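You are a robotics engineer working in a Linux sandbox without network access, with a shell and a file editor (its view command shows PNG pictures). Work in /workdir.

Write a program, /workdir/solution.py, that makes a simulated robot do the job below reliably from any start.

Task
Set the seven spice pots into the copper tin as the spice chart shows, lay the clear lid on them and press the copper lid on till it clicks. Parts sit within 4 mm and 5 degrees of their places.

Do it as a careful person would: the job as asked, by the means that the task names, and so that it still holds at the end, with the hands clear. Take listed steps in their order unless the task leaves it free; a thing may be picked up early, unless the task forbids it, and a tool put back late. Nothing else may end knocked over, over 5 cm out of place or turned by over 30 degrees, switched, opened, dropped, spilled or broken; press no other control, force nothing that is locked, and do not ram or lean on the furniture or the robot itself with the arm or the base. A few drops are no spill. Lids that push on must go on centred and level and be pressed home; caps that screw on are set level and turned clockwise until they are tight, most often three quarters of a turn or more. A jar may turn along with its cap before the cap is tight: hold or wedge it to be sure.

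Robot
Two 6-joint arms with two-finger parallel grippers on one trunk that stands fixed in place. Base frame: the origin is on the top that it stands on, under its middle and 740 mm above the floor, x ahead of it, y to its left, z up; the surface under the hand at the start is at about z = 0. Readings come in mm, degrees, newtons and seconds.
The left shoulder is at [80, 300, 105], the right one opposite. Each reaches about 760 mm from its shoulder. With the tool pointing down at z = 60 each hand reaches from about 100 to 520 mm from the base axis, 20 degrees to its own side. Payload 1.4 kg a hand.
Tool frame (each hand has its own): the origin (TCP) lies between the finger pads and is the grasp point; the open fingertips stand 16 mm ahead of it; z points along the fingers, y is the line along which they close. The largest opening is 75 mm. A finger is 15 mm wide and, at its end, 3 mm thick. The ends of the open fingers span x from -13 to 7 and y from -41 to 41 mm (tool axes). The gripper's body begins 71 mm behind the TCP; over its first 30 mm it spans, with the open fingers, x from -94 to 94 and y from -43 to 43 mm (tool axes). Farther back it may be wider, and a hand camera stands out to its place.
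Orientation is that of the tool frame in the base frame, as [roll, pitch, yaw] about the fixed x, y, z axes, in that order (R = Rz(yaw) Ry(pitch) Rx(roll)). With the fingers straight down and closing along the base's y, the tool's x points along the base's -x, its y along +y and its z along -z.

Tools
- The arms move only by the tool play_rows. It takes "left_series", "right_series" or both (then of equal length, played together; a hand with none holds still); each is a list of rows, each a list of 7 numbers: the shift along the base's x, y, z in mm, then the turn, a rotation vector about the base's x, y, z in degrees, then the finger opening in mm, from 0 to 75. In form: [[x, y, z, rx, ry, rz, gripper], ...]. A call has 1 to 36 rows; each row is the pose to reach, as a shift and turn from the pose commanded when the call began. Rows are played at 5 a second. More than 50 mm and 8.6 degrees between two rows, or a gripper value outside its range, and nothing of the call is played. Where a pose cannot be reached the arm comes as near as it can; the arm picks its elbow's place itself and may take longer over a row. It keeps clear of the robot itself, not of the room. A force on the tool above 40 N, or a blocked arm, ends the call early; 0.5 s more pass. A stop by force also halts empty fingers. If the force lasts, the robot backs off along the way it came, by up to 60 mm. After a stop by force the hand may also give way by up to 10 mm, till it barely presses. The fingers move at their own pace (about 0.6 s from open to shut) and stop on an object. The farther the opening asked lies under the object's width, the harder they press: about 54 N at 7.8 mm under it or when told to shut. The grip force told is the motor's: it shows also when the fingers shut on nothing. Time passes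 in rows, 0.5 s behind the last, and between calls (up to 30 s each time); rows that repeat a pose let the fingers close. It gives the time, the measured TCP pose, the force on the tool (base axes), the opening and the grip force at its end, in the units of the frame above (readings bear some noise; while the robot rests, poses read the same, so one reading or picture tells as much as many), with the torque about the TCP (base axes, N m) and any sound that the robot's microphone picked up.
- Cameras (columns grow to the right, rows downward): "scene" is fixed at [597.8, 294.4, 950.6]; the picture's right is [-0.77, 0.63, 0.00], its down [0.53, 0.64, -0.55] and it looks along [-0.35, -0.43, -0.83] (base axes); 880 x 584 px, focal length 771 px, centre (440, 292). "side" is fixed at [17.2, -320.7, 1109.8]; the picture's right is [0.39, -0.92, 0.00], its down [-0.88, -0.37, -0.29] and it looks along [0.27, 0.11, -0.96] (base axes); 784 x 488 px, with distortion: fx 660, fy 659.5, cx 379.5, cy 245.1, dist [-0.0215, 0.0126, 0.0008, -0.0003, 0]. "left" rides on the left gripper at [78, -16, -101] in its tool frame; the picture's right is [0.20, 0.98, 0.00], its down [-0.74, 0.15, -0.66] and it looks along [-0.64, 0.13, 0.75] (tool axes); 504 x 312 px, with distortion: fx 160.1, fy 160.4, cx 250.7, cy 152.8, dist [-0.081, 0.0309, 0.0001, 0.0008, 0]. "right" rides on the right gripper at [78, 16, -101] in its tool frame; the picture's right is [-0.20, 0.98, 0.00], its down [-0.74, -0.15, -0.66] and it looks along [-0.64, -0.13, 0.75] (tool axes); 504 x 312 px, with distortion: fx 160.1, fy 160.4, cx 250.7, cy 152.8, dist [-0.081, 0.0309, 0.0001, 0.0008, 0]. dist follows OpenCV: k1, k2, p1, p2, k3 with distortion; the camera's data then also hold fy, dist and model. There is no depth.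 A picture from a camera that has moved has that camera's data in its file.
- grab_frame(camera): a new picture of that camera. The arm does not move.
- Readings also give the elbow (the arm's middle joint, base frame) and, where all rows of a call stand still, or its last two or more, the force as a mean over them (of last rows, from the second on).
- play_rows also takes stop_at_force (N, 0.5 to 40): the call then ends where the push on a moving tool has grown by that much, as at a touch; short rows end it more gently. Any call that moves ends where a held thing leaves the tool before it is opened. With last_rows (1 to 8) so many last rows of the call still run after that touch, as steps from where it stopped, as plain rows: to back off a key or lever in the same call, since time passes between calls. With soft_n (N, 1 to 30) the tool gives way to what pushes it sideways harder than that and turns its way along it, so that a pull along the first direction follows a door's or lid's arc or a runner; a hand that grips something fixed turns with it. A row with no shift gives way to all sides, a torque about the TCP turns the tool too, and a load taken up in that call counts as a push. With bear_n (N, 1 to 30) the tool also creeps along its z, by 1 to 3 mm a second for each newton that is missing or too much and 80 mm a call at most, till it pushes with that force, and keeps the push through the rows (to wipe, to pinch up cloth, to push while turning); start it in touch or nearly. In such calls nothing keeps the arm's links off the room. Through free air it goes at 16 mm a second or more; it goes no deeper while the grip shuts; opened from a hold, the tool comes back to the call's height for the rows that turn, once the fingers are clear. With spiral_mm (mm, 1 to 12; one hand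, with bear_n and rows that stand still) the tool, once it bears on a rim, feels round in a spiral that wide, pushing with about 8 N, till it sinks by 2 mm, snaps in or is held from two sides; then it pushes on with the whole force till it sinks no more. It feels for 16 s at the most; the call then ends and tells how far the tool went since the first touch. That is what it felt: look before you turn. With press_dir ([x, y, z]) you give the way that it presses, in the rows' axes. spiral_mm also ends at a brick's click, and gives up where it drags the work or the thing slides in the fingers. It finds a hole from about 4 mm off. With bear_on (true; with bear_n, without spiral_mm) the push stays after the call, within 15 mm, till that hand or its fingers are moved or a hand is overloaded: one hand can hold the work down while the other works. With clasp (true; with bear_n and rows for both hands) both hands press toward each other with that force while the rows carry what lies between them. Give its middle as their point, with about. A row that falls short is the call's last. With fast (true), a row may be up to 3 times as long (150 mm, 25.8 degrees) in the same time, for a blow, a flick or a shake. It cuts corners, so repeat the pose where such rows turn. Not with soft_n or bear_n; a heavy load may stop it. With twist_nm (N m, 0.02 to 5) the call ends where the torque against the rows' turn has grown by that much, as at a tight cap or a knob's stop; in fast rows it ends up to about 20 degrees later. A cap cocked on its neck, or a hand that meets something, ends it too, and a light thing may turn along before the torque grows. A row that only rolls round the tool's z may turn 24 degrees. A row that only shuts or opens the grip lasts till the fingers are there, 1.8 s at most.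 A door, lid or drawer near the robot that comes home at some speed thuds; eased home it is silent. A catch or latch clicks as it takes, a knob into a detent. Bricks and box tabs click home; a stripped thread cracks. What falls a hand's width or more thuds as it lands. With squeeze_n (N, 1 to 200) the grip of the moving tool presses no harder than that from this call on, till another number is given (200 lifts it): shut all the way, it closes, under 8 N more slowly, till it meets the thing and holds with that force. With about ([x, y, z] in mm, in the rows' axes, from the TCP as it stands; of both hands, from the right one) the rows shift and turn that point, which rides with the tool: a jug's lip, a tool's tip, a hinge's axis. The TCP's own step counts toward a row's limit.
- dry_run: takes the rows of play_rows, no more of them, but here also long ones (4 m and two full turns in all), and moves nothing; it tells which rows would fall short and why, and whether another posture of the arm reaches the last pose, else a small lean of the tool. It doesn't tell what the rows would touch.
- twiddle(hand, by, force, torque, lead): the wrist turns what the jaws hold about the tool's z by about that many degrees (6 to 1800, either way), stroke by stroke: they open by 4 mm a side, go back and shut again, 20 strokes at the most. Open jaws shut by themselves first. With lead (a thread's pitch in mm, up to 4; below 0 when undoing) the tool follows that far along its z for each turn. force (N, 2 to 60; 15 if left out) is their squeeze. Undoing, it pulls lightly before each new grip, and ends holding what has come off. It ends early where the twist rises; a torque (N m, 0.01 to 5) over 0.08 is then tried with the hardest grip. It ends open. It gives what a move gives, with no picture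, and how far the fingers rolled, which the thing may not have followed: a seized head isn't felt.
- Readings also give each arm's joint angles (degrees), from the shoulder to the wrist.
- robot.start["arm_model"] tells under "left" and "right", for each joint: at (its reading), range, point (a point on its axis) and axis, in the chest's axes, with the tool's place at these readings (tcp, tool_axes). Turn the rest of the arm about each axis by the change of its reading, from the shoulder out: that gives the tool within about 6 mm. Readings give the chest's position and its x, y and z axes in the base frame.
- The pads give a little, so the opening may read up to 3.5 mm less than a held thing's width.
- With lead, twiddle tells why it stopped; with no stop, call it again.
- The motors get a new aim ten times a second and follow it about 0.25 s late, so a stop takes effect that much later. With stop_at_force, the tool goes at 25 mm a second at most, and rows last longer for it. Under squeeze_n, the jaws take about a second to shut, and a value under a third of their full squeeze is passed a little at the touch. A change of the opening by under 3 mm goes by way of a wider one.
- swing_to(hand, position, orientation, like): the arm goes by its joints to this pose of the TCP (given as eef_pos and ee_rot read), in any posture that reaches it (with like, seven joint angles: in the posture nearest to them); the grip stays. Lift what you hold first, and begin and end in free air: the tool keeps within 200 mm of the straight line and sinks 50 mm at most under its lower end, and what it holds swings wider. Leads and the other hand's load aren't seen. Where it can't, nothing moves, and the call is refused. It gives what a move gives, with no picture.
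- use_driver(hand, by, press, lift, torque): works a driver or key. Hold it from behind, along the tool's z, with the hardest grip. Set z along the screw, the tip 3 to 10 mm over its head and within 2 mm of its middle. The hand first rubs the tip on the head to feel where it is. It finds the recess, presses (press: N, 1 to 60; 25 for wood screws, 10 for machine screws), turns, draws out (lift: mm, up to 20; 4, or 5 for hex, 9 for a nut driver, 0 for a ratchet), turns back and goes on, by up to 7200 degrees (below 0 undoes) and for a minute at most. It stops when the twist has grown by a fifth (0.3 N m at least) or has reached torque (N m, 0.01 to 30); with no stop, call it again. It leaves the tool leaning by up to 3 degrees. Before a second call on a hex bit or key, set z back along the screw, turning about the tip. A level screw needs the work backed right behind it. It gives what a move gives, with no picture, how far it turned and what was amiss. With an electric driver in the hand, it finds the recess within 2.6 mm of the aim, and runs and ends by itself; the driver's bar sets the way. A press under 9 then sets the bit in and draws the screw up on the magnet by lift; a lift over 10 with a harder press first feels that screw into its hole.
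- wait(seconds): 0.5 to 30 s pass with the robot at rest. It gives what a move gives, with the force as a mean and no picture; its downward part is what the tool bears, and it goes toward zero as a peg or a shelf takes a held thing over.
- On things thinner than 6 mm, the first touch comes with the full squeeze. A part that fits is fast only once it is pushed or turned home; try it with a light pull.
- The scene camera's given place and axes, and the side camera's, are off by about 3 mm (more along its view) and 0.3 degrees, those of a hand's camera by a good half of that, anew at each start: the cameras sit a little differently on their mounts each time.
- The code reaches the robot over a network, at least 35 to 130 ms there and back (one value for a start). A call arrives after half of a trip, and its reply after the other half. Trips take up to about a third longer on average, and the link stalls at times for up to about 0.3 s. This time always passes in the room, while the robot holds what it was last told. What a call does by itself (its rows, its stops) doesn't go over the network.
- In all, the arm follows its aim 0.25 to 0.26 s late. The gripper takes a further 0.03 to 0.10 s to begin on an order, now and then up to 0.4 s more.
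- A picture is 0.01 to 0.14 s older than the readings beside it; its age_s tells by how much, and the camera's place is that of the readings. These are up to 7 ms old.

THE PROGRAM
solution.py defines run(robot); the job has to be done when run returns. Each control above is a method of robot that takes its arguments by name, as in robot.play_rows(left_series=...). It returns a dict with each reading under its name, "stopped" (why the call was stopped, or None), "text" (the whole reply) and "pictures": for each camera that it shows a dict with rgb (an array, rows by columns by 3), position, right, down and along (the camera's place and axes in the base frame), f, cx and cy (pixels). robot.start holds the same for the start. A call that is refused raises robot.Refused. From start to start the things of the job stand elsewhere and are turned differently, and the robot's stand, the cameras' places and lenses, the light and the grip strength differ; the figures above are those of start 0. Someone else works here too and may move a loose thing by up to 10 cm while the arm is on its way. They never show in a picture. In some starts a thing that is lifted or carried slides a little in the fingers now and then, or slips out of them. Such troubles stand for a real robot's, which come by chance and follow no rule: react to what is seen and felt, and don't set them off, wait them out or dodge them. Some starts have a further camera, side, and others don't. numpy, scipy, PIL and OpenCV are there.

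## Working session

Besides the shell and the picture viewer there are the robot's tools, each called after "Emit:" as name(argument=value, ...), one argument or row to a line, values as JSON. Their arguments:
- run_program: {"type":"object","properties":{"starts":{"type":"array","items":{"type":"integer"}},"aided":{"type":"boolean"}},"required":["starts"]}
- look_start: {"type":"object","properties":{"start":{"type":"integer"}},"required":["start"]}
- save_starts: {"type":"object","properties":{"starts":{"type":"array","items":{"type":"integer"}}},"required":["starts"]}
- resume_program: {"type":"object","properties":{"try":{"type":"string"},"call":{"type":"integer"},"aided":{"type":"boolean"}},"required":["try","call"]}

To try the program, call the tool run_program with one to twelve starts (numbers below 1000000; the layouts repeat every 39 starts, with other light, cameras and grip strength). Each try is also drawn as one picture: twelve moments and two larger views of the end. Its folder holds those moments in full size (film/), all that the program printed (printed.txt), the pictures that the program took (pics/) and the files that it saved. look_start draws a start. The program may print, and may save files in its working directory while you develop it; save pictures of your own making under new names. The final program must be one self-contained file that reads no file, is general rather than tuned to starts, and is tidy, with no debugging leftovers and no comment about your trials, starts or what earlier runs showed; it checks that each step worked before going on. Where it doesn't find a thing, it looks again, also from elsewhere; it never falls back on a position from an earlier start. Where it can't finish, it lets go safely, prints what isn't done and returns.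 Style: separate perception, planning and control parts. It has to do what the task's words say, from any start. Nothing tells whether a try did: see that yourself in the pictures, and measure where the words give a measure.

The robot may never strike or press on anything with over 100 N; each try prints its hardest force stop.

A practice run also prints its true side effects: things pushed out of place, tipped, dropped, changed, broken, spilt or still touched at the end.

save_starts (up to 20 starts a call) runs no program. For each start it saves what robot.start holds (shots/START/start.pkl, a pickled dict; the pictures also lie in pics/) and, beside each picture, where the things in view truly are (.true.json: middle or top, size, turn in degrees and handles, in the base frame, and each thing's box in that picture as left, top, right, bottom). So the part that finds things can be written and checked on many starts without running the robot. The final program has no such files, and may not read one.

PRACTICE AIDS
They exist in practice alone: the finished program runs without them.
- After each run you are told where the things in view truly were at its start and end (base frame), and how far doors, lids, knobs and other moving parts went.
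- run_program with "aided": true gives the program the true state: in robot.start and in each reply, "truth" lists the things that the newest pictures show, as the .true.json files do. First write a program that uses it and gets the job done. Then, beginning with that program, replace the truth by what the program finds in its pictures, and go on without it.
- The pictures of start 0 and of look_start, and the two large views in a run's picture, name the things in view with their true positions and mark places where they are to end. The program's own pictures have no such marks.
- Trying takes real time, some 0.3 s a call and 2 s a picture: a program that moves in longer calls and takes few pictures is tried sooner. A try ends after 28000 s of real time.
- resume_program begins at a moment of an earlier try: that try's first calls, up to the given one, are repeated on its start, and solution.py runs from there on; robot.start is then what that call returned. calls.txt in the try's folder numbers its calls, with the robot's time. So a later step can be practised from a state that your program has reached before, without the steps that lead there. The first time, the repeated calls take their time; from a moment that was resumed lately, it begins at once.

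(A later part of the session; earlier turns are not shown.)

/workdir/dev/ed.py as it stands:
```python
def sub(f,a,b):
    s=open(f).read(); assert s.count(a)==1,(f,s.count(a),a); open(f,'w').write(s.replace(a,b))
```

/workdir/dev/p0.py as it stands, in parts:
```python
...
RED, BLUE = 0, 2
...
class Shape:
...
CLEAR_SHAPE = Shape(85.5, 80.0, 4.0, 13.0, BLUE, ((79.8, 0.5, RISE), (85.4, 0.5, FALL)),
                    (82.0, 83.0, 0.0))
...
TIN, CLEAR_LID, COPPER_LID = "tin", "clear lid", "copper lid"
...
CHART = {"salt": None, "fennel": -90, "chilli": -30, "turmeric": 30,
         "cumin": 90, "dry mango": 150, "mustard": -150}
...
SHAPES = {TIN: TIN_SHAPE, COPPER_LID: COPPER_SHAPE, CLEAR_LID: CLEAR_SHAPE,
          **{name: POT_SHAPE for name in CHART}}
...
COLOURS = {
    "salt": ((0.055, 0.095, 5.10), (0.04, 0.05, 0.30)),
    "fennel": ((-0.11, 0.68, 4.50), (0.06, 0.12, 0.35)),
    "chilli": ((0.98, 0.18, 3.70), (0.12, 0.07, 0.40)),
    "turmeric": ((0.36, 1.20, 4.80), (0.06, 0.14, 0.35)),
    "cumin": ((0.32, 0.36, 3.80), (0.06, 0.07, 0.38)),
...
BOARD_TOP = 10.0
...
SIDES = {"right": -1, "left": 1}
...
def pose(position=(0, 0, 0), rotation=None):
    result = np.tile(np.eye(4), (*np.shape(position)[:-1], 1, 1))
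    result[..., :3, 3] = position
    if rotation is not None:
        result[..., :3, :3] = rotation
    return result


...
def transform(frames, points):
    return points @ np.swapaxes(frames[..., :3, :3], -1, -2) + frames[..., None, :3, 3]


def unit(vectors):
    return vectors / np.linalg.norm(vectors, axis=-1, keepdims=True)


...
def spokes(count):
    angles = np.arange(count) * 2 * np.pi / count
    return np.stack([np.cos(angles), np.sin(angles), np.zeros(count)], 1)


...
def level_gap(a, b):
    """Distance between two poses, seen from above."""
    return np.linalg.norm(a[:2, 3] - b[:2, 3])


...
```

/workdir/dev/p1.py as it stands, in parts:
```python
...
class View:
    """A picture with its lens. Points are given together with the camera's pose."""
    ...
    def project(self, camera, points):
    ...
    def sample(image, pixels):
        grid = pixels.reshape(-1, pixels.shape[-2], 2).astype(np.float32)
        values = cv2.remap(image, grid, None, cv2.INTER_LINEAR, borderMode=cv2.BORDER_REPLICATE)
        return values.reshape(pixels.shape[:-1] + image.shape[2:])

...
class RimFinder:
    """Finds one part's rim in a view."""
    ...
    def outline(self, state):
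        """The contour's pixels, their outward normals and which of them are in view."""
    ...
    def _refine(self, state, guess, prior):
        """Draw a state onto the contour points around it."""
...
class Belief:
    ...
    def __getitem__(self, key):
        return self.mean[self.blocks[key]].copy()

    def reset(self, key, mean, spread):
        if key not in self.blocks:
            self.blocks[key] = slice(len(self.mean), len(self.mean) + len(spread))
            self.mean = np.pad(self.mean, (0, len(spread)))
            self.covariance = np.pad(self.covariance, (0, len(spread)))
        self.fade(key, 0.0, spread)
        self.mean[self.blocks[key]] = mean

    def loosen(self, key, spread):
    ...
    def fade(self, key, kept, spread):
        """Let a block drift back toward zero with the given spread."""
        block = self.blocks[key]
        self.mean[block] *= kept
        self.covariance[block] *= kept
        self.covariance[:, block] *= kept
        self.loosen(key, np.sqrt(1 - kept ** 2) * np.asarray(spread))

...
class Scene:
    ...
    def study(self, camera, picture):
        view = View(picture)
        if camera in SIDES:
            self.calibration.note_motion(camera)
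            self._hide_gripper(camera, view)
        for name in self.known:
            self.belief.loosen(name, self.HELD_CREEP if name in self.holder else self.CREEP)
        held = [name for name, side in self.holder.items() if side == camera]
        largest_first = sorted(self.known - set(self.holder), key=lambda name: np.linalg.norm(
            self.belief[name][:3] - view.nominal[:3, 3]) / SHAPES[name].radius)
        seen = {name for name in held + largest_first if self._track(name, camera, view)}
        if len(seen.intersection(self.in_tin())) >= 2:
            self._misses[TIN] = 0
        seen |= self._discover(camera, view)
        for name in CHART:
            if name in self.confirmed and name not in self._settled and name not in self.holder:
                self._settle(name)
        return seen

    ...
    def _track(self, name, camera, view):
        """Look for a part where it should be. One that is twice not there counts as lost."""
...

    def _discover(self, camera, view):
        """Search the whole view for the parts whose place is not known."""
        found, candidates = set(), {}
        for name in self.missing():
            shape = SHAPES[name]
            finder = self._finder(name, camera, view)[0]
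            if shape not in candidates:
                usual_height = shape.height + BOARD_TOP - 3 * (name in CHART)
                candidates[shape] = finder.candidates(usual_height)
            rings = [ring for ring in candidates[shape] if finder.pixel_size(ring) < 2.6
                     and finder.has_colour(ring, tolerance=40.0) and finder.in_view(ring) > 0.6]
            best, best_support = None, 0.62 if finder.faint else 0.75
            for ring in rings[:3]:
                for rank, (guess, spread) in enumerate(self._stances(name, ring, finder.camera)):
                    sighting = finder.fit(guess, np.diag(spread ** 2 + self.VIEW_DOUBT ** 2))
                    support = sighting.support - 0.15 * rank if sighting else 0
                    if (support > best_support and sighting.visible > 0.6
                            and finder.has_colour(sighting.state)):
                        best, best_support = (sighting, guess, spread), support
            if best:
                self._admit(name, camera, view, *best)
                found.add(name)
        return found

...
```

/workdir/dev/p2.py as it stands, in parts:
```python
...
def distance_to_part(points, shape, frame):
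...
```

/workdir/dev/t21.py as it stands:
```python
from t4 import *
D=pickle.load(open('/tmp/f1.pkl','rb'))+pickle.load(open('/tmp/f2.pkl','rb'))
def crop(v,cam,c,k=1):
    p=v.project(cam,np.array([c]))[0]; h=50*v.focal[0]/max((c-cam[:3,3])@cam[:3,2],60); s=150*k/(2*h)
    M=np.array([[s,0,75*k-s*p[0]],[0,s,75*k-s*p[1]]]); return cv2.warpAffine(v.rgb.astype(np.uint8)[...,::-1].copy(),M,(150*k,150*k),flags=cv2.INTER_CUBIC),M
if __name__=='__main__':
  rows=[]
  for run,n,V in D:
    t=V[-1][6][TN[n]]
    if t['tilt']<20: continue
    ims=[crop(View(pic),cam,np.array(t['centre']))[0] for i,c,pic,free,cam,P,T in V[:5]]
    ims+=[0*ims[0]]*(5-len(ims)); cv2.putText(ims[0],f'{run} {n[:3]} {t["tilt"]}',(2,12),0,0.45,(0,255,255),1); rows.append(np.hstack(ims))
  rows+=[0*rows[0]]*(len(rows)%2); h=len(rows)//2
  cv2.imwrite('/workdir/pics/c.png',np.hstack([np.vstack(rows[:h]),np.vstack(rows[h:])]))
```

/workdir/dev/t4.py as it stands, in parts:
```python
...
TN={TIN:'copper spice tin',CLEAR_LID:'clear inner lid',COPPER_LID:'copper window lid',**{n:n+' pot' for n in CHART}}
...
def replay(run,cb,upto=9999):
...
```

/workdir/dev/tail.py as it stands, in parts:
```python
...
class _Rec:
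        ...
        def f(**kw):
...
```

```bash
cd /workdir/runs/030_start64; n=$(grep -n "PLAN clear" log.txt | head -1 | cut -d: -f1); sed -n "$((n-4)),$((n+42))p" log.txt | cut -c1-200; grep -n "PLAN\|SETB\|LETGO cl\|LETGO co" log.txt | tail -8 | cut -c1-160
```

```text
  240 look right chi,cum,dry,fen,mus,tin,tur 
LETGO mustard sal[ 0.2 -0.7  0.3] fen[ 1.3 -0.6  0.2] chi[ 1.4  0.3 -0.1] tur[ 1.2  0.5 -0.1] cum[0.2 0.2 0.3] dry[2.4 0.5 0.2] mus[0.3 0.1 0.1] tin [ 286.2 -103.2   55.9]
  241 t286.6 r n6 [ 75.   47.    0.  -17.2  21.5  12.3  75. ] [308.2, -75.0, 111.3] F [-2.2, -2.7, -0.9] w 74.8 
  242 look right chi,cum,dry,fen,mus,sal,tin,tur 
PLAN clear lid [371.  164.1  13.7  -0.   -0.1] left cost 0.2 lean 20 open 42 q [ 20.  18. 104.  60.  70. -94.] 
  243 t290.0 r n12 [ -34.9 -346.3   75.5    0.7  -15.   -74.    75. ] [272.1, -420.7, 186.4] F [-0.8, 0.6, -2.4] w 74.8 
  244 t294.1 l n17 [  98.  -106.2  -84.3   -6.5   -1.7 -105.3   42. ] [371.6, 167.2, 104.5] F [-1.9, 0.7, -0.6] w 42.0 
  245 look left cle 
  247 t296.1 l n6 [  4.1   3.  -47.8  -0.6   0.1  -0.   42. ] [377.4, 169.6, 56.4] F [0.4, -0.3, 0.8] w 42.0 
  248 look left cle 
  249 t298.2 l n6 [ -1.    1.6 -22.2   0.1  -0.2   0.1  42. ] stop16.0 [376.0, 171.2, 35.3] F [0.7, 0.4, 0.2] w 42.0 
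  250 t299.4 l n2 [0. 0. 0. 0. 0. 0. 0.] [375.6, 170.4, 34.9] F [-3.1, 0.9, 1.6] w 21.3 
  251 t300.8 l n4 [ 0.1  0.  12.  -0.  -0.  -0.   0. ] [376.0, 171.0, 43.9] F [1.2, 0.6, -1.0] w 21.3 
  252 t302.8 l n7 [-0.1 -0.4 57.3 -0.1 -0.2 -0.   0. ] [374.8, 171.5, 99.5] F [0.3, -0.9, -2.3] w 21.3 
  253 look left cle  held [ -4.    0.1 -21.   19.8   0.1] off [ 83.3 267.8  24.1] tilt 0.3
STANCE clear lid head -120 up 0 tip 0 gaps [7.4 7.4] tip [ 0.2 -0.1  5.4] cost 0.1
  254 t305.4 l n9 [ -81.3 -268.6    8.9   -0.5   -0.1   -5.6    0. ] [295.6, -99.2, 108.7] F [-1.8, 3.3, -2.2] w 21.3 
  255 look left chi,cle,cum,dry,mus,sal,tin,tur  held [ -4.    0.1 -21.   19.7   0.1] off [ 2.8 -1.  29.9] tilt 0.1
  257 t307.3 l n5 [ -2.9   0.7 -17.9   0.1   0.1   0.    0. ] stop16.0 [291.4, -97.0, 90.2] F [0.4, -1.7, -0.8] w 21.3 
  258 look left chi,cle,cum,dry,mus,tur  held [ -4.    0.1 -21.   19.7   0.1] off [-0.4  2.4 10.7] tilt 0.6
  259 t308.6 l n2 [ 0.3 -1.9  1.1 -0.5 -0.1 -0.1  0. ] [292.1, -98.7, 91.4] F [1.9, -3.6, -0.1] w 21.3 
  260 t309.8 l n3 [-0.4 -0.7 -8.9 -0.1  0.1 -0.1  0. ] stop16.0 [290.8, -98.9, 83.7] F [2.4, -1.8, -0.3] w 21.3 
  261 look left chi,cle,cum,dry,mus,tin,tur  held [ -4.    0.1 -21.   19.7   0.1] off [-0.4  0.8  4.2] tilt 0.2
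  262 t311.1 l n3 [ 0.4 -0.8 -5.2 -0.1  0.2  0.   0. ] stop16.0 [291.5, -98.6, 80.1] F [1.4, -3.0, 3.8] w 21.3 
  263 t312.8 l n2 [ 0.  0.  0.  0.  0.  0. 37.] [291.5, -98.6, 80.2] F [0.5, 0.2, -0.4] w 37.2 
  264 t314.6 l n6 [ 0.2  0.3 22.   0.   0.   0.  37. ] [292.9, -99.7, 102.3] F [-0.9, 0.4, -1.2] w 37.2 
  265 t315.8 l n3 [ 0.2  0.3 19.9  0.   0.  -0.  75. ] [293.9, -99.5, 123.7] F [-2.1, 1.8, -1.2] w 75.0 
  266 look left chi,cle,cum,dry,fen,mus,sal,tin,tur 
LETGO clear lid cle[-2.1  3.4  4.4] sal[-2.1  2.1  2.9] fen[-1.1  1.5  2.8] chi[-0.5  2.9  2.6] tur[-0.7  3.2  2.6] cum[-1.7  3.4  2.8] dry[-0.7  2.4  2.9] mus[-3.   2.   2.9] tin [ 288.7 -105.7   53.
PLAN clear lid [ 286.6 -102.3   55.7    0.1    0.1] right cost 0.3 lean 10 open 42 q [ 39.   7. 107.  68. 100. 105.] 
  267 t320.4 l n18 [-18.3 373.1  62.1   8.    3.3 111.   75. ] [275.0, 273.0, 183.8] F [0.4, 0.4, -1.4] w 75.0 
  268 t323.1 r n10 [ 15.2 330.3 -80.5   7.9   2.8 -33.7  42. ] [288.0, -91.1, 103.6] F [-0.9, -1.4, -1.3] w 41.7 
  269 look right chi,cle,cum,dry,fen,mus,sal,tin,tur 
  271 t324.4 r n2 [-0.7  1.  -5.8 -0.2  0.3 -0.3 42. ] [286.9, -90.4, 98.7] F [1.5, 0.4, 0.6] w 41.7 
  272 look right chi,cle,cum,dry,fen,mus,sal,tin,tur 
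  273 t326.4 r n6 [ -0.6   1.  -23.    0.1   0.3   0.1  42. ] stop16.0 [286.7, -89.7, 77.2] F [0.1, -0.4, 1.2] w 41.7 
  274 t327.6 r n2 [0. 0. 0. 0. 0. 0. 0.] [286.5, -90.0, 76.7] F [-2.0, -1.1, -0.3] w 21.3 
  275 t329.0 r n4 [ 0.1 -0.1 12.   0.  -0.   0.   0. ] [286.6, -88.8, 85.9] F [0.7, -1.0, -1.6] w 21.3 
  276 t330.4 r n4 [ 0.1 -1.4 20.8  0.  -0.  -0.2  0. ] [285.7, -91.2, 106.9] F [0.4, 0.1, -2.0] w 21.3 
  277 look right chi,cle,cum,dry,fen,mus,tur  held [ -2.4   0.3 -20.5   9.9  -0.5] off [-4.3  1.6 34. ] tilt 0.2
STANCE clear lid head -66 up 0 tip 0 gaps [4.6 4.5] tip [-0.4 -0.3  4.5] cost 0.0
  278 t331.8 r n2 [ 4.3 -1.6 -4.  -0.  -0.2  0.2  0. ] [289.5, -92.4, 105.7] F [-0.2, 1.3, -0.1] w 21.3 
  279 look right chi,cle,cum,dry,fen,mus,tur  held [ -2.4   0.4 -20.5   9.9  -0.5] off [-0.9  0.4 32.9] tilt 0.2
  280 look right chi,cle,cum,dry,fen,mus,tur  held [ -2.3   0.4 -20.6  10.   -0.5] off [-1.   0.4 33. ] tilt 0.3
  282 t334.2 r n6 [  0.8  -0.2 -21.   -0.1  -0.2   0.3   0. ] stop16.0 [291.4, -91.7, 83.0] F [-0.2, 0.0, 0.5] w 21.3 
  283 look right chi,cle,cum,dry,mus,sal,tur  held [ -2.3   0.4 -20.5   9.9  -0.5] off [ 1.6  0.4 10.1] tilt 0.5
  284 t335.3 r n2 [-1.2 -0.4  1.6 -0.   0.4  0.   0. ] [290.4, -92.5, 83.9] F [-0.5, -0.8, -1.2] w 21.3 
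360:LETGO clear lid cle[-1.1  5.1  9.5] sal[-8.5 12.7  3.2] fen[-8.1 12.8  2.8] chi[-7.4 14.5  2.7] tur[-7.2 14.3  2.5] cum[-8.2 14.6  3. ] dry[-7.2 14.5  3.4] 
361:PLAN clear lid [ 291.9 -111.    60.4   -1.3    1.6] right cost 0.5 lean 10 open 42 q [ 38.   7. 107.  69. 102. 104.] 
438:SETBACK it does not go into its place
451:LETGO clear lid sal[-4.1  5.3  3.7] fen[-2.4  2.1  3.7] chi[-1.9  3.9  3.9] tur[-1.9  4.2  3.7] cum[-2.6  3.4  3.4] dry[-1.6  5.5  3.7] mus[-4.4  4.6  3.3] 
452:PLAN clear lid [347.1  71.9  16.1  -0.    0. ] right cost 1.0 lean 20 open 42 q [ 54.  38.  73.  52. 102.  34.] 
477:LETGO clear lid cle[-0.5 -0.   1.3] sal[-1.5  0.   0.6] fen[ 0.4 -1.1  0.3] chi[0.5 0.3 0.3] tur[0.4 0.6 0.3] cum[0.  0.6 0.5] dry[1.5 1.  0.5] mus[-1.1 -0.
478:PLAN copper lid [ 302.9 -408.9   35.9    0.2    0. ] right cost 0.0 lean 10 open 42 q [-27.   1. 119.  63. 100. 105.] 
502:LETGO copper lid cop[-0.3  0.9 -0.5] cle[0.  0.1 1. ] sal[-0.8  0.2  0.6] fen[ 0.4 -1.1  0.3] chi[0.8 0.6 0.1] tur[1.  0.6 0.1] cum[0.3 0.9 0.4] dry[1.3 1. 
```

```bash
cd /workdir/dev; cat v.py; cat > t22.py <<'E'
from t4 import *
run=sys.argv[1]; a,b=int(sys.argv[2]),int(sys.argv[3]); show=list(map(int,sys.argv[4:]))
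rec=[]
of=RimFinder.fit
def fit(s,g,c):
    r=of(s,g,c)
    if s.name==TIN:
        n=s._refine(g,g,np.linalg.inv(c)); rec.append((s,g,r,n))
    return r
RimFinder.fit=fit
ims=[]
def cb(i,c,sc,seen,T,pic):
    if a<=i and rec:
        s,g,r,n=rec[-1]; f=lambda r:'None' if r is None else f'{(r.state-g)*[1,1,1,57,57]} meas {(r.measured-g)*[1,1,1,57,57]} s{r.support:.2f} v{r.visible:.2f}'
        print(i,c[0],int(TIN in seen),sc.belief[TIN][:3],f(r),'' if n is not None and r is not None and np.allclose(n.state,r.state) else '| near '+f(n))
        if i in show:
            k=3; im=cv2.resize(pic['rgb'][...,::-1],None,fx=k,fy=k,interpolation=cv2.INTER_CUBIC)
            for st,col in ((g,(0,255,0)),(r.state if r else g,(0,0,255))):
                p,_,v=s.outline(st)
                for q in p[v][::3]: cv2.circle(im,tuple(((q+.5)*k).astype(int)),1,col,-1)
            ims.append(im[150:900,330:1180])
    rec.clear()
replay(run,cb,b)
if ims: cv2.imwrite('/workdir/pics/c.png',np.hstack(ims))
E
OMP_NUM_THREADS=1 timeout 200 python3 t22.py 30_64 215 300 255 266
```

```text
import sys
from rep import *
pm=picmap(sys.argv[1]); out=sys.argv[2]; sc=float(sys.argv[3]); cols=int(sys.argv[4]); ims=[]
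for n in sys.argv[5:]:
    f=pm[int(n)]; im=cv2.imread(f)
    if sc<0 and im.shape[1]==504: im=cv2.resize(im[30:230,112:392],None,fx=-sc,fy=-sc,interpolation=cv2.INTER_CUBIC)
    else: im=cv2.resize(im,(int(504*sc),int(312*sc)),interpolation=cv2.INTER_CUBIC)
    cv2.putText(im,n+' '+f.split('_')[-1][:-4],(5,15),0,0.5,(0,255,255),1); ims.append(im)
while len(ims)%cols: ims.append(0*ims[0])
cv2.imwrite('/workdir/pics/'+out+'.png',np.vstack([np.hstack(ims[i:i+cols]) for i in range(0,len(ims),cols)]))
223 r 1 [ 286.2 -103.1   55.8] [ 0.9 -1.2  0.6 -0.2 -0. ] meas [ 1.  -1.2  0.8 -0.5 -0.1] s1.00 v0.66 
226 r 1 [ 286.1 -103.1   55.8] [-0.8  0.7  0.1  0.  -0. ] meas [-0.9  0.6  0.1  0.1 -0. ] s0.91 v0.82 
230 r 1 [ 286.1 -103.1   55.8] [ 0.  -0.2  0.2 -0.1 -0. ] meas [ 0.1 -0.2  0.3 -0.2 -0.1] s0.84 v0.81 
232 r 1 [ 286.  -103.1   55.8] [-0.1 -0.   0.1 -0.1 -0. ] meas [ 0.2  0.1  0.6 -0.8 -0.3] s0.69 v0.73 
240 r 1 [ 286.2 -103.2   55.9] [ 0.5 -0.7  0.1  0.   0. ] meas [ 0.4 -0.8  0.1  0.1  0. ] s0.81 v0.81 
242 r 1 [ 286.5 -103.1   55.8] [ 0.3 -0.5 -0.2  0.   0. ] meas [ 0.5 -0.4 -0.1  0.3  0.1] s1.00 v0.63 
255 l 1 [ 286.5 -103.2   55.8] [-0.  -1.3  0.4  0.  -0. ] meas [ 0.1 -1.4  1.   0.2 -0.6] s0.71 v0.54 
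261 l 1 [ 286.4 -103.3   55.8] [-0.6 -0.5 -0.  -0.1 -0.2] meas [-0.6 -0.5 -0.  -0.2 -0.4] s0.78 v0.73 
266 l 1 [ 288.7 -105.7   53.2] [ 3.6 -2.1 -3.8 -0.1 -0.6] meas [ 3.7 -2.3 -4.5 -0.1 -0.9] s0.83 v0.73 | near [ 1.9  1.  -0.6  0.1 -0.2] meas [ 2.1  0.8 -0.5  0.4 -0.5] s0.66 v0.72
269 r 1 [ 289.1 -105.    53.1] [ 1.   1.1 -0.5  0.  -0.1] meas [ 1.   1.1 -0.5  0.1 -0.3] s0.77 v0.70 
272 r 1 [ 289.2 -104.7   53.2] [-0.5  1.2 -0.2  0.1 -0.1] meas [-0.3  1.1 -0.1  0.3 -0.3] s0.75 v0.70 
277 r 0 [ 289.2 -104.7   53.2] None | near None
279 r 0 [ 289.2 -104.7   53.2] None | near None
280 r 0 [ 289.2 -104.8   53.2] None | near None
293 r 1 [ 290.2 -108.5   53. ] [ 1.  -4.  -0.7 -0.4  0.7] meas [ 0.6 -3.8 -1.4 -1.1  1.6] s0.92 v0.75 | near [ 1.6 -3.3 -0.2 -0.3  0.6] meas [ 1.6 -2.9 -0.9 -0.3  1.7] s0.72 v0.74
```

View /workdir/pics/c.png

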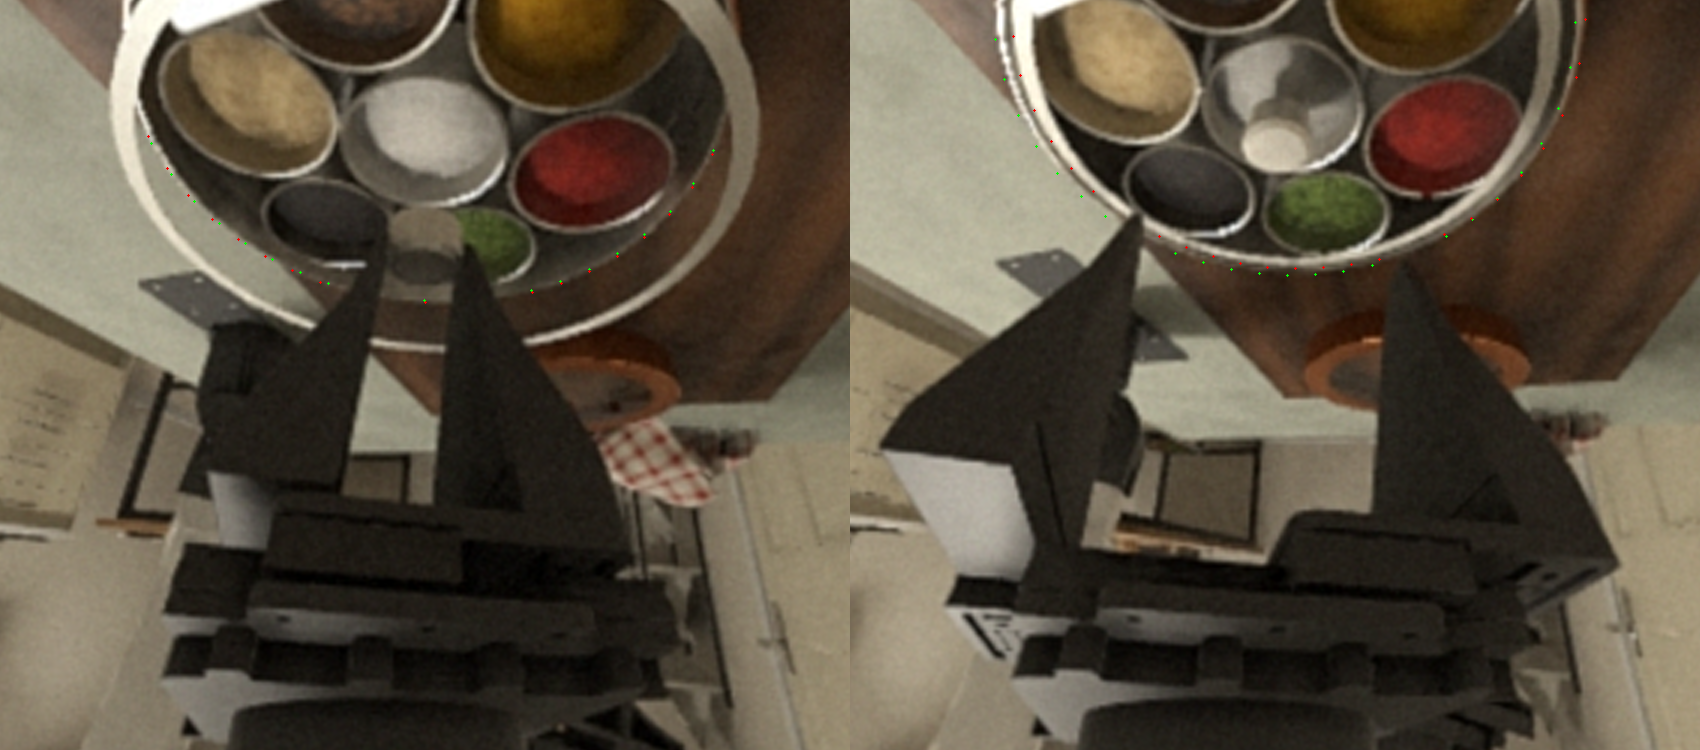

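```bash
cd /workdir/dev; python3 - <<'E'
from ed import sub
sub('p1.py','''        return self.mean[self.blocks[key]].copy()
''','''        return self.mean[self.blocks[key]].copy()

    def __setitem__(self, key, mean):
        self.mean[self.blocks[key]] = mean
''')
sub('p1.py','''        self.fade(key, 0.0, spread)
        self.mean[self.blocks[key]] = mean
''','''        self.fade(key, 0.0, spread)
        self[key] = mean
''')
sub('p1.py','''        seen = {name for name in held + largest_first if self._track(name, camera, view)}
        if len(''','''        before = {name: self.belief[name] for name in SHAPES}
        tin_last = bool(self.covered) and TIN in self.known
        seen = {name for name in held + largest_first
                if not (name == TIN and tin_last) and self._track(name, camera, view)}
        if tin_last and (self._follow_contents(before, seen) or self._track(TIN, camera, view)):
            seen.add(TIN)
        if len(''')
sub('p1.py','''    def _discover(self, camera, view):
''','''    def _follow_contents(self, before, seen):
        """Move the tin as the parts in it have moved: a lid's ring could pass for its rim."""
        shifts = [self.belief[name] - before[name] for name in seen & self.covered]
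        if len(shifts) >= 3:
            self.belief[TIN] = before[TIN] + np.median(shifts, 0) * [1, 1, 1, 0, 0]
        return len(shifts) >= 3

    def _discover(self, camera, view):
''')
E
cat > b1.py <<'E'
class BodyFinder:
    """Finds a pot that lies, leans or stands on its head, by its outline in several views.

    A pot is given as six numbers: its middle, and its axis toward the open end.
    """

    BLURS = (3.5, 2.0, 0.8)  # mm
    ENDS = ((27.8, 17.5), (26.0, -17.5))  # radius and height over the middle
    LYING = np.radians(87)
    SPICE_DEPTH = 4.0

    def __init__(self, name, others):
        self.name, self.others, self.views = name, others, []
        ring = np.vstack([spokes(20), spokes(1)])
        circles = [ring * radius + [0, 0, height] for radius, height in self.ENDS]
        flanks = [np.linspace(*[[0.12 * radius, sign * 0.98 * radius, height]
                                for radius, height in self.ENDS], 5) for sign in (1, -1)]
        lines = circles + flanks
        self.corners = np.vstack(lines + [spokes(6) * 12 + [0, 0, 18 - self.SPICE_DEPTH]])
        stops = np.cumsum([len(line) for line in lines])
        self.starts = np.setdiff1d(np.arange(stops[-1]), stops - 1)
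        middles = (self.corners[self.starts] + self.corners[self.starts + 1]) / 2
        self.hidden_from = np.where(middles[:, 0] < 0, -np.sign(middles[:, 2]), 0)

    def add_view(self, view, camera, spot):
        pixel = np.linalg.norm(camera[:3, 3] - spot) / view.focal[0]
        free = view.free.copy()
        for shape, frame in self.others:
            for radius, depth, _ in shape.contours:
                ring = view.project(camera, transform(frame, spokes(48) * radius - [0, 0, depth]))
                cv2.polylines(free, [ring.round().astype(np.int32)], True, 0, P['line'])
        along_y, along_x = np.gradient(view.smooth[BLUE])
        gradient = along_x + 1j * along_y
        grain = free * gradient ** 2 / (np.abs(gradient) ** 2 + P['eps'] ** 2)
        red, green, blue = np.log(cv2.GaussianBlur(view.rgb, (0, 0), 1) + 10).transpose(2, 0, 1)
        mean, spread = COLOURS[self.name]
        misfit = ((np.dstack([red - green, green - blue, green]) - mean) / spread * [0.8, 0.7, P['br']]) ** 2
        spice = view.free * (np.exp(-misfit.sum(-1) / P['ct']) - 0.3)
        layers = np.float32(np.dstack([grain.real, grain.imag, free, spice]))
        self.views.append((view, camera, [cv2.GaussianBlur(layers, (0, 0), blur / pixel) for blur in self.BLURS]))

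    def scores(self, pots, level):
        middles, axes = pots[:, :3], pots[:, 3:]
        result = []
        for view, camera, layers in self.views:
            sight = unit(camera[:3, 3] - middles)
            aside = unit(np.cross(axes, sight))
            points = self.corners @ np.stack([np.cross(aside, axes), aside, axes], 1) + middles[:, None]
            pixels = view.project(camera, points)
            starts, ends = pixels[:, self.starts], pixels[:, self.starts + 1]
            cos, sin, free, _ = np.moveaxis(view.sample(layers[level], (starts + ends) / 2), -1, 0)
            x, y = np.moveaxis(ends - starts, -1, 0)
            frontal = (sight * axes).sum(1)
            shown = self.hidden_from * frontal[:, None] < -P['graze'] * np.abs(self.hidden_from) + 1e-9
            length = np.hypot(x, y) + 1e-6
            edge = (shown * (cos * (y * y - x * x) - 2 * sin * x * y) / length).sum(1)
            edge /= (shown * length * (P['k'] + (1 - P['k']) * free)).sum(1)
            spice = view.sample(layers[level], pixels[:, -6:])[..., 3].mean(1)
            result.append(edge + P['cw'] * spice * np.clip(2 * frontal - 0.3, 0, 1))
        return np.array(result)

    def search(self, spot, reach):
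        rng = np.random.default_rng(0)
        leaders = []
        for _ in range(P['n']):
            count = 5000
            tilts = np.where(rng.random(count) < 0.4, self.LYING, rng.uniform(0.35, np.pi, count))
            headings = rng.uniform(0, 2 * np.pi, count)
            floors = np.where(rng.random(count) < 0.7, BOARD_TOP + 2, rng.uniform(0, 52, count))
            pots = np.c_[spot[:2] + rng.uniform(-reach, reach, (count, 2)),
                         floors + 26.5 * np.sin(tilts) + 18 * np.abs(np.cos(tilts)),
                         np.sin(tilts) * np.cos(headings), np.sin(tilts) * np.sin(headings), np.cos(tilts)]
            pots = pots[self.possible(pots)]
            leaders.append(pots[np.argsort(-self.scores(pots, 0).mean(0))[:P['top']]])
        return self.refine(np.vstack(leaders))

    def possible(self, pots):
        lowest = pots[:, 2] - 26.5 * np.hypot(pots[:, 3], pots[:, 4]) - 18 * np.abs(pots[:, 5])
        ok = (lowest > -4) & (pots[:, 5] < 0.96)
        for shape, frame in self.others:
            if shape is not CLEAR_SHAPE:
                ok &= distance_to_part(pots[:, :3], shape, frame) > 14
        return ok

    def refine(self, pots):
        rng = np.random.default_rng(0)
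        for level, width, kept in ((0, 4.0, 150), (0, 3.0, 80), (1, 2.5, 40), (1, 1.8, 20), (1, 1.3, 10), (2, 1.0, 8), (2, 0.7, 4), (2, 0.4, 2), (2, 0.25, 1)):
            tries = max(30, 600 // len(pots))
            steps = width * rng.normal(size=(len(pots), tries, 6)) * np.repeat([1, 0.04], 3)
            steps[:, :2] = 0
            pots = pots[:, None] + steps
            pots[..., 3:] = unit(pots[..., 3:])
            pots[:, 1::4, 3:] *= -1
            flat = pots.reshape(-1, 6)
            score = (self.scores(flat, level).mean(0) * self.possible(flat)).reshape(-1, tries)
            order = np.argsort(-score.max(1))[:kept]
            pots = pots[order, score.argmax(1)[order]]
        return pots[0], score.max()
E
cat > t23.py <<'E'
from t21 import *
exec(open('p2.py').read()); exec(open('b1.py').read())
P=dict(line=3,eps=0.03,br=0.5,ct=8,graze=0.1,k=0.4,cw=0.3,n=24,top=10)
for a in sys.argv[2:]: k,v=a.split('='); P[k]=eval(v)
part=eval(sys.argv[1]); rows=[]
for run,n,V in [d for d in D if d[2][-1][6][TN[d[1]]]['tilt']>20][part]:
    V=V[:5]; T=V[-1][6]; t=T[TN[n]]; K=V[-1][5]
    off=np.median([K[k][:3,3]-[0,0,(SHAPES[k].height-SHAPES[k].knob)/2]-T[TN[k]]['centre'] for k in sorted(K,key=lambda k:np.linalg.norm(K[k][:3,3]-t['centre']))[:3]],0)
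    c=np.array(t['centre'])+off; t0=time.time()
    f=BodyFinder(n,[(SHAPES[k],K[k]) for k in K]); vs=[]
    for i,cn,pic,free,cam,_,_ in V:
        if cn not in SIDES and not P.get('fixed'): continue
        v=View(pic); v.free=free.astype(np.float32); f.add_view(v,cam,c); vs.append((v,cam))
    p,s=f.search(c+[30,-20,0],120)
    fl=f.scores((p*[1,1,1,-1,-1,-1])[None],2).mean()
    print(run,n[:3],'in' if level_gap(pose(c),K.get(TIN,pose()))<90 else '  ',t['tilt'],f'est {np.degrees(np.arccos(p[5])):.0f}',p[:3]-c,f's {s:.2f} flip {fl:.2f}',(100*f.scores(p[None],2).ravel()).astype(int),f'{time.time()-t0:.0f}s',flush=True)
    ims=[]
    for v,cam in vs[:3]:
        im,M=crop(v,cam,c); q=v.project(cam,np.array([p[:3],p[:3]+30*p[3:]]))@M[:,:2].T+M[:,2]; cv2.arrowedLine(im,*map(tuple,q.astype(int)),(0,255,0),1); ims.append(im)
    ims+=[0*im]*(3-len(ims)); cv2.putText(ims[0],f'{run} {n[:3]} {t["tilt"]}',(2,12),0,0.45,(0,255,255),1); rows.append(np.hstack(ims))
cv2.imwrite(f'/tmp/c{part.start}.png',np.vstack(rows))
E
export OMP_NUM_THREADS=1; (timeout 280 python3 t23.py "slice(0,None,2)" > /tmp/a.txt 2>&1 &) ; timeout 280 python3 t23.py "slice(1,None,2)"; sleep 6; cat /tmp/a.txt
```

```text
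29_25 chi    65 est 89 [  8.1  -3.4 -10.5] s 0.46 flip 0.40 [59 45 32] 3s
29_26 fen in 87 est 88 [ 0.4  0.1 -0.3] s 0.67 flip 0.56 [66 69 65] 3s
29_26 tur    87 est 86 [1.7 1.  0.9] s 0.81 flip 0.75 [88 84 71] 3s
29_28 tur    55 est 54 [ 1.  -1.5  1. ] s 0.69 flip 0.67 [70 72 63] 2s
28_7 sal    87 est 85 [-1.9  2.2  5.7] s 0.46 flip 0.38 [78 59  0] 2s
29_31 chi in 87 est 84 [111.6  24.8  -4.1] s 0.62 flip 0.50 [70 55 62] 2s
29_31 cum    87 est 87 [ 0.5 -0.  -0. ] s 0.72 flip 0.63 [82 64 70] 3s
29_38 tur    87 est 104 [-2.7 -3.1  2.3] s 0.72 flip 0.67 [74 82 57] 2s
29_35 fen    87 est 95 [ 4.9  2.9 -5.8] s 0.46 flip 0.35 [10 51 76] 2s
29_25 fen in 44 est 45 [ 1.2 -0.6  0.5] s 0.60 flip 0.48 [69 67 41] 3s
29_25 tur in 33 est 65 [ 22.2  82.6 -14.3] s 0.57 flip 0.53 [82 86  0] 3s
29_26 chi in 87 est 86 [-1.2  0.7  0. ] s 0.53 flip 0.47 [63 47 48] 2s
29_26 cum    53 est 55 [ 1.9 -0.  -2.3] s 0.75 flip 0.52 [95 99 31] 2s
29_28 cum in 52 est 80 [ 124.5 -126.2   15. ] s 0.40 flip 0.16 [27 58 34] 2s
29_31 fen    87 est 82 [-0.1 -0.4  0.9] s 0.70 flip 0.52 [71 71 66] 3s
29_31 tur    45 est 135 [-0.4 -1.4  3.2] s 0.55 flip 0.54 [51 55 57] 3s
29_38 chi in 87 est 86 [-0.7 -1.1 -0. ] s 0.64 flip 0.52 [61 61 70] 2s
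29_38 cum    180 est 179 [-0.7 -1.1 -2.8] s 0.72 flip 0.58 [83 45 86] 3s
28_18 tur in 86 est 96 [ 1.8  0.9 -2. ] s 0.64 flip 0.60 [56 72 64] 2s
```

```bash
cd /workdir/dev; cat > j.py <<'E'
import cv2,numpy as np
a,b=cv2.imread('/tmp/c0.png'),cv2.imread('/tmp/c1.png')
b=np.vstack([b,np.zeros((a.shape[0]-b.shape[0],b.shape[1],3),np.uint8)])
cv2.imwrite('/workdir/pics/c.png',np.hstack([a,b]))
E
python3 j.py
```

```text
(no output)
```

View /workdir/pics/c.png

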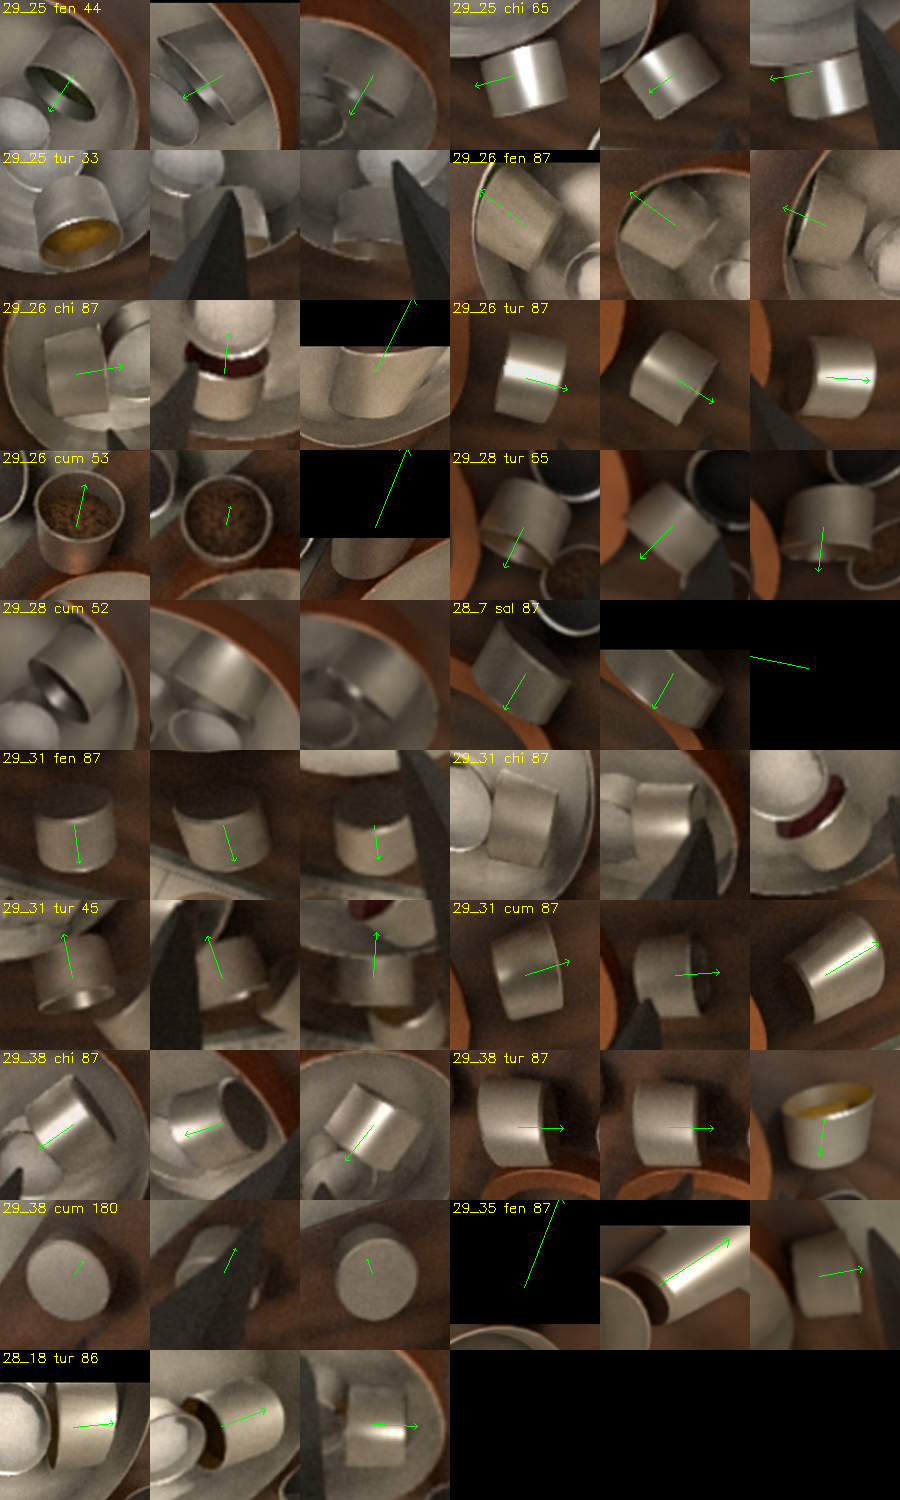

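```bash
cd /workdir/dev; python3 - <<'E'
from ed import sub
sub('b1.py','spokes(6) * 12 + [0, 0, 18 - self.SPICE_DEPTH]','spokes(6) * [7, 12, 0] + [11, 0, 18]')
sub('b1.py','''        red, green, blue = np.log(cv2.GaussianBlur(view.rgb, (0, 0), 1) + 10).transpose(2, 0, 1)
        mean, spread = COLOURS[self.name]
        misfit = ((np.dstack([red - green, green - blue, green]) - mean) / spread * [0.8, 0.7, P['br']]) ** 2
        spice = view.free * (np.exp(-misfit.sum(-1) / P['ct']) - 0.3)
''','''        M = np.array([[1, 0, 0], [-1, 1, 1], [0, -1, 0]])
        colours = np.log(cv2.GaussianBlur(view.rgb, (0, 0), 1) + 10) @ M
        mean, spread = COLOURS[self.name]
        lit = np.exp(mean @ np.linalg.inv(M)) - 10
        misfit = np.min([(((colours - np.log(lit * light + 10) @ M) / spread * [0.8, 0.8, 1]) ** 2).sum(-1) for light in P['sh']], 0)
        spice = view.free * (np.exp(-misfit / P['ct']) - P['c0'])
''')
sub('t23.py','top=10)','top=10,c0=0.3,sh=(1,0.6,0.35,0.2))')
sub('t23.py',"for k in K]); vs=[]","for k in K]+[(Shape(27.8,0,36,0,BLUE,(),()),pose(T[TN[k]]['centre']+off+[0,0,18])) for k in CHART if k!=n and k not in K]); vs=[]")
E
export OMP_NUM_THREADS=1; (timeout 280 python3 t23.py "slice(0,None,2)" cw=0.4 > /tmp/a.txt 2>&1 &) ; timeout 280 python3 t23.py "slice(1,None,2)" cw=0.4; sleep 5; cat /tmp/a.txt; python3 j.py
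```

```text
29_25 chi    65 est 89 [  8.1  -3.5 -10.7] s 0.46 flip 0.39 [60 45 31] 3s
29_26 fen in 87 est 88 [ 0.5  0.4 -0. ] s 0.67 flip 0.56 [65 70 65] 3s
29_26 tur    87 est 86 [1.8 1.1 0.7] s 0.81 flip 0.77 [87 85 71] 3s
29_28 tur    55 est 54 [ 0.8 -1.5  1.6] s 0.70 flip 0.67 [72 72 66] 2s
28_7 sal    87 est 85 [-1.3  1.4  3.7] s 0.46 flip 0.36 [77 59  0] 2s
29_31 chi in 87 est 86 [ 0.3 -1.9 -1.6] s 0.49 flip 0.45 [48 34 65] 2s
29_31 cum    87 est 87 [ 0.4 -0.  -0. ] s 0.73 flip 0.64 [81 67 70] 3s
29_38 tur    87 est 86 [-0.4  0.2  0.2] s 0.74 flip 0.66 [70 69 82] 2s
29_35 fen    87 est 96 [ 4.9  3.7 -6.6] s 0.46 flip 0.34 [ 9 51 76] 3s
29_25 fen in 44 est 45 [ 1.2 -0.4  0.5] s 0.61 flip 0.49 [74 66 41] 3s
29_25 tur in 33 est 37 [-0.3  0.1 -0.1] s 0.54 flip 0.39 [92 39 30] 3s
29_26 chi in 87 est 85 [-0.4  0.8 -1.1] s 0.55 flip 0.47 [66 51 48] 2s
29_26 cum    53 est 56 [ 1.8 -0.1 -3.4] s 0.79 flip 0.53 [ 97 106  33] 2s
29_28 cum in 52 est 74 [ 156.7 -140.5   -0.3] s 0.44 flip 0.18 [33 58 40] 2s
29_31 fen    87 est 83 [-0.4 -0.4  0.9] s 0.70 flip 0.50 [70 71 66] 3s
29_31 tur    45 est 135 [-0.4 -1.2  3.2] s 0.55 flip 0.54 [51 55 57] 3s
29_38 chi in 87 est 86 [-0.7 -0.9 -0.1] s 0.64 flip 0.51 [61 62 69] 3s
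29_38 cum    180 est 179 [-0.8 -0.9 -2.7] s 0.72 flip 0.54 [82 45 87] 3s
28_18 tur in 86 est 89 [-0.4  1.1 -0.9] s 0.67 flip 0.56 [62 71 67] 3s
```

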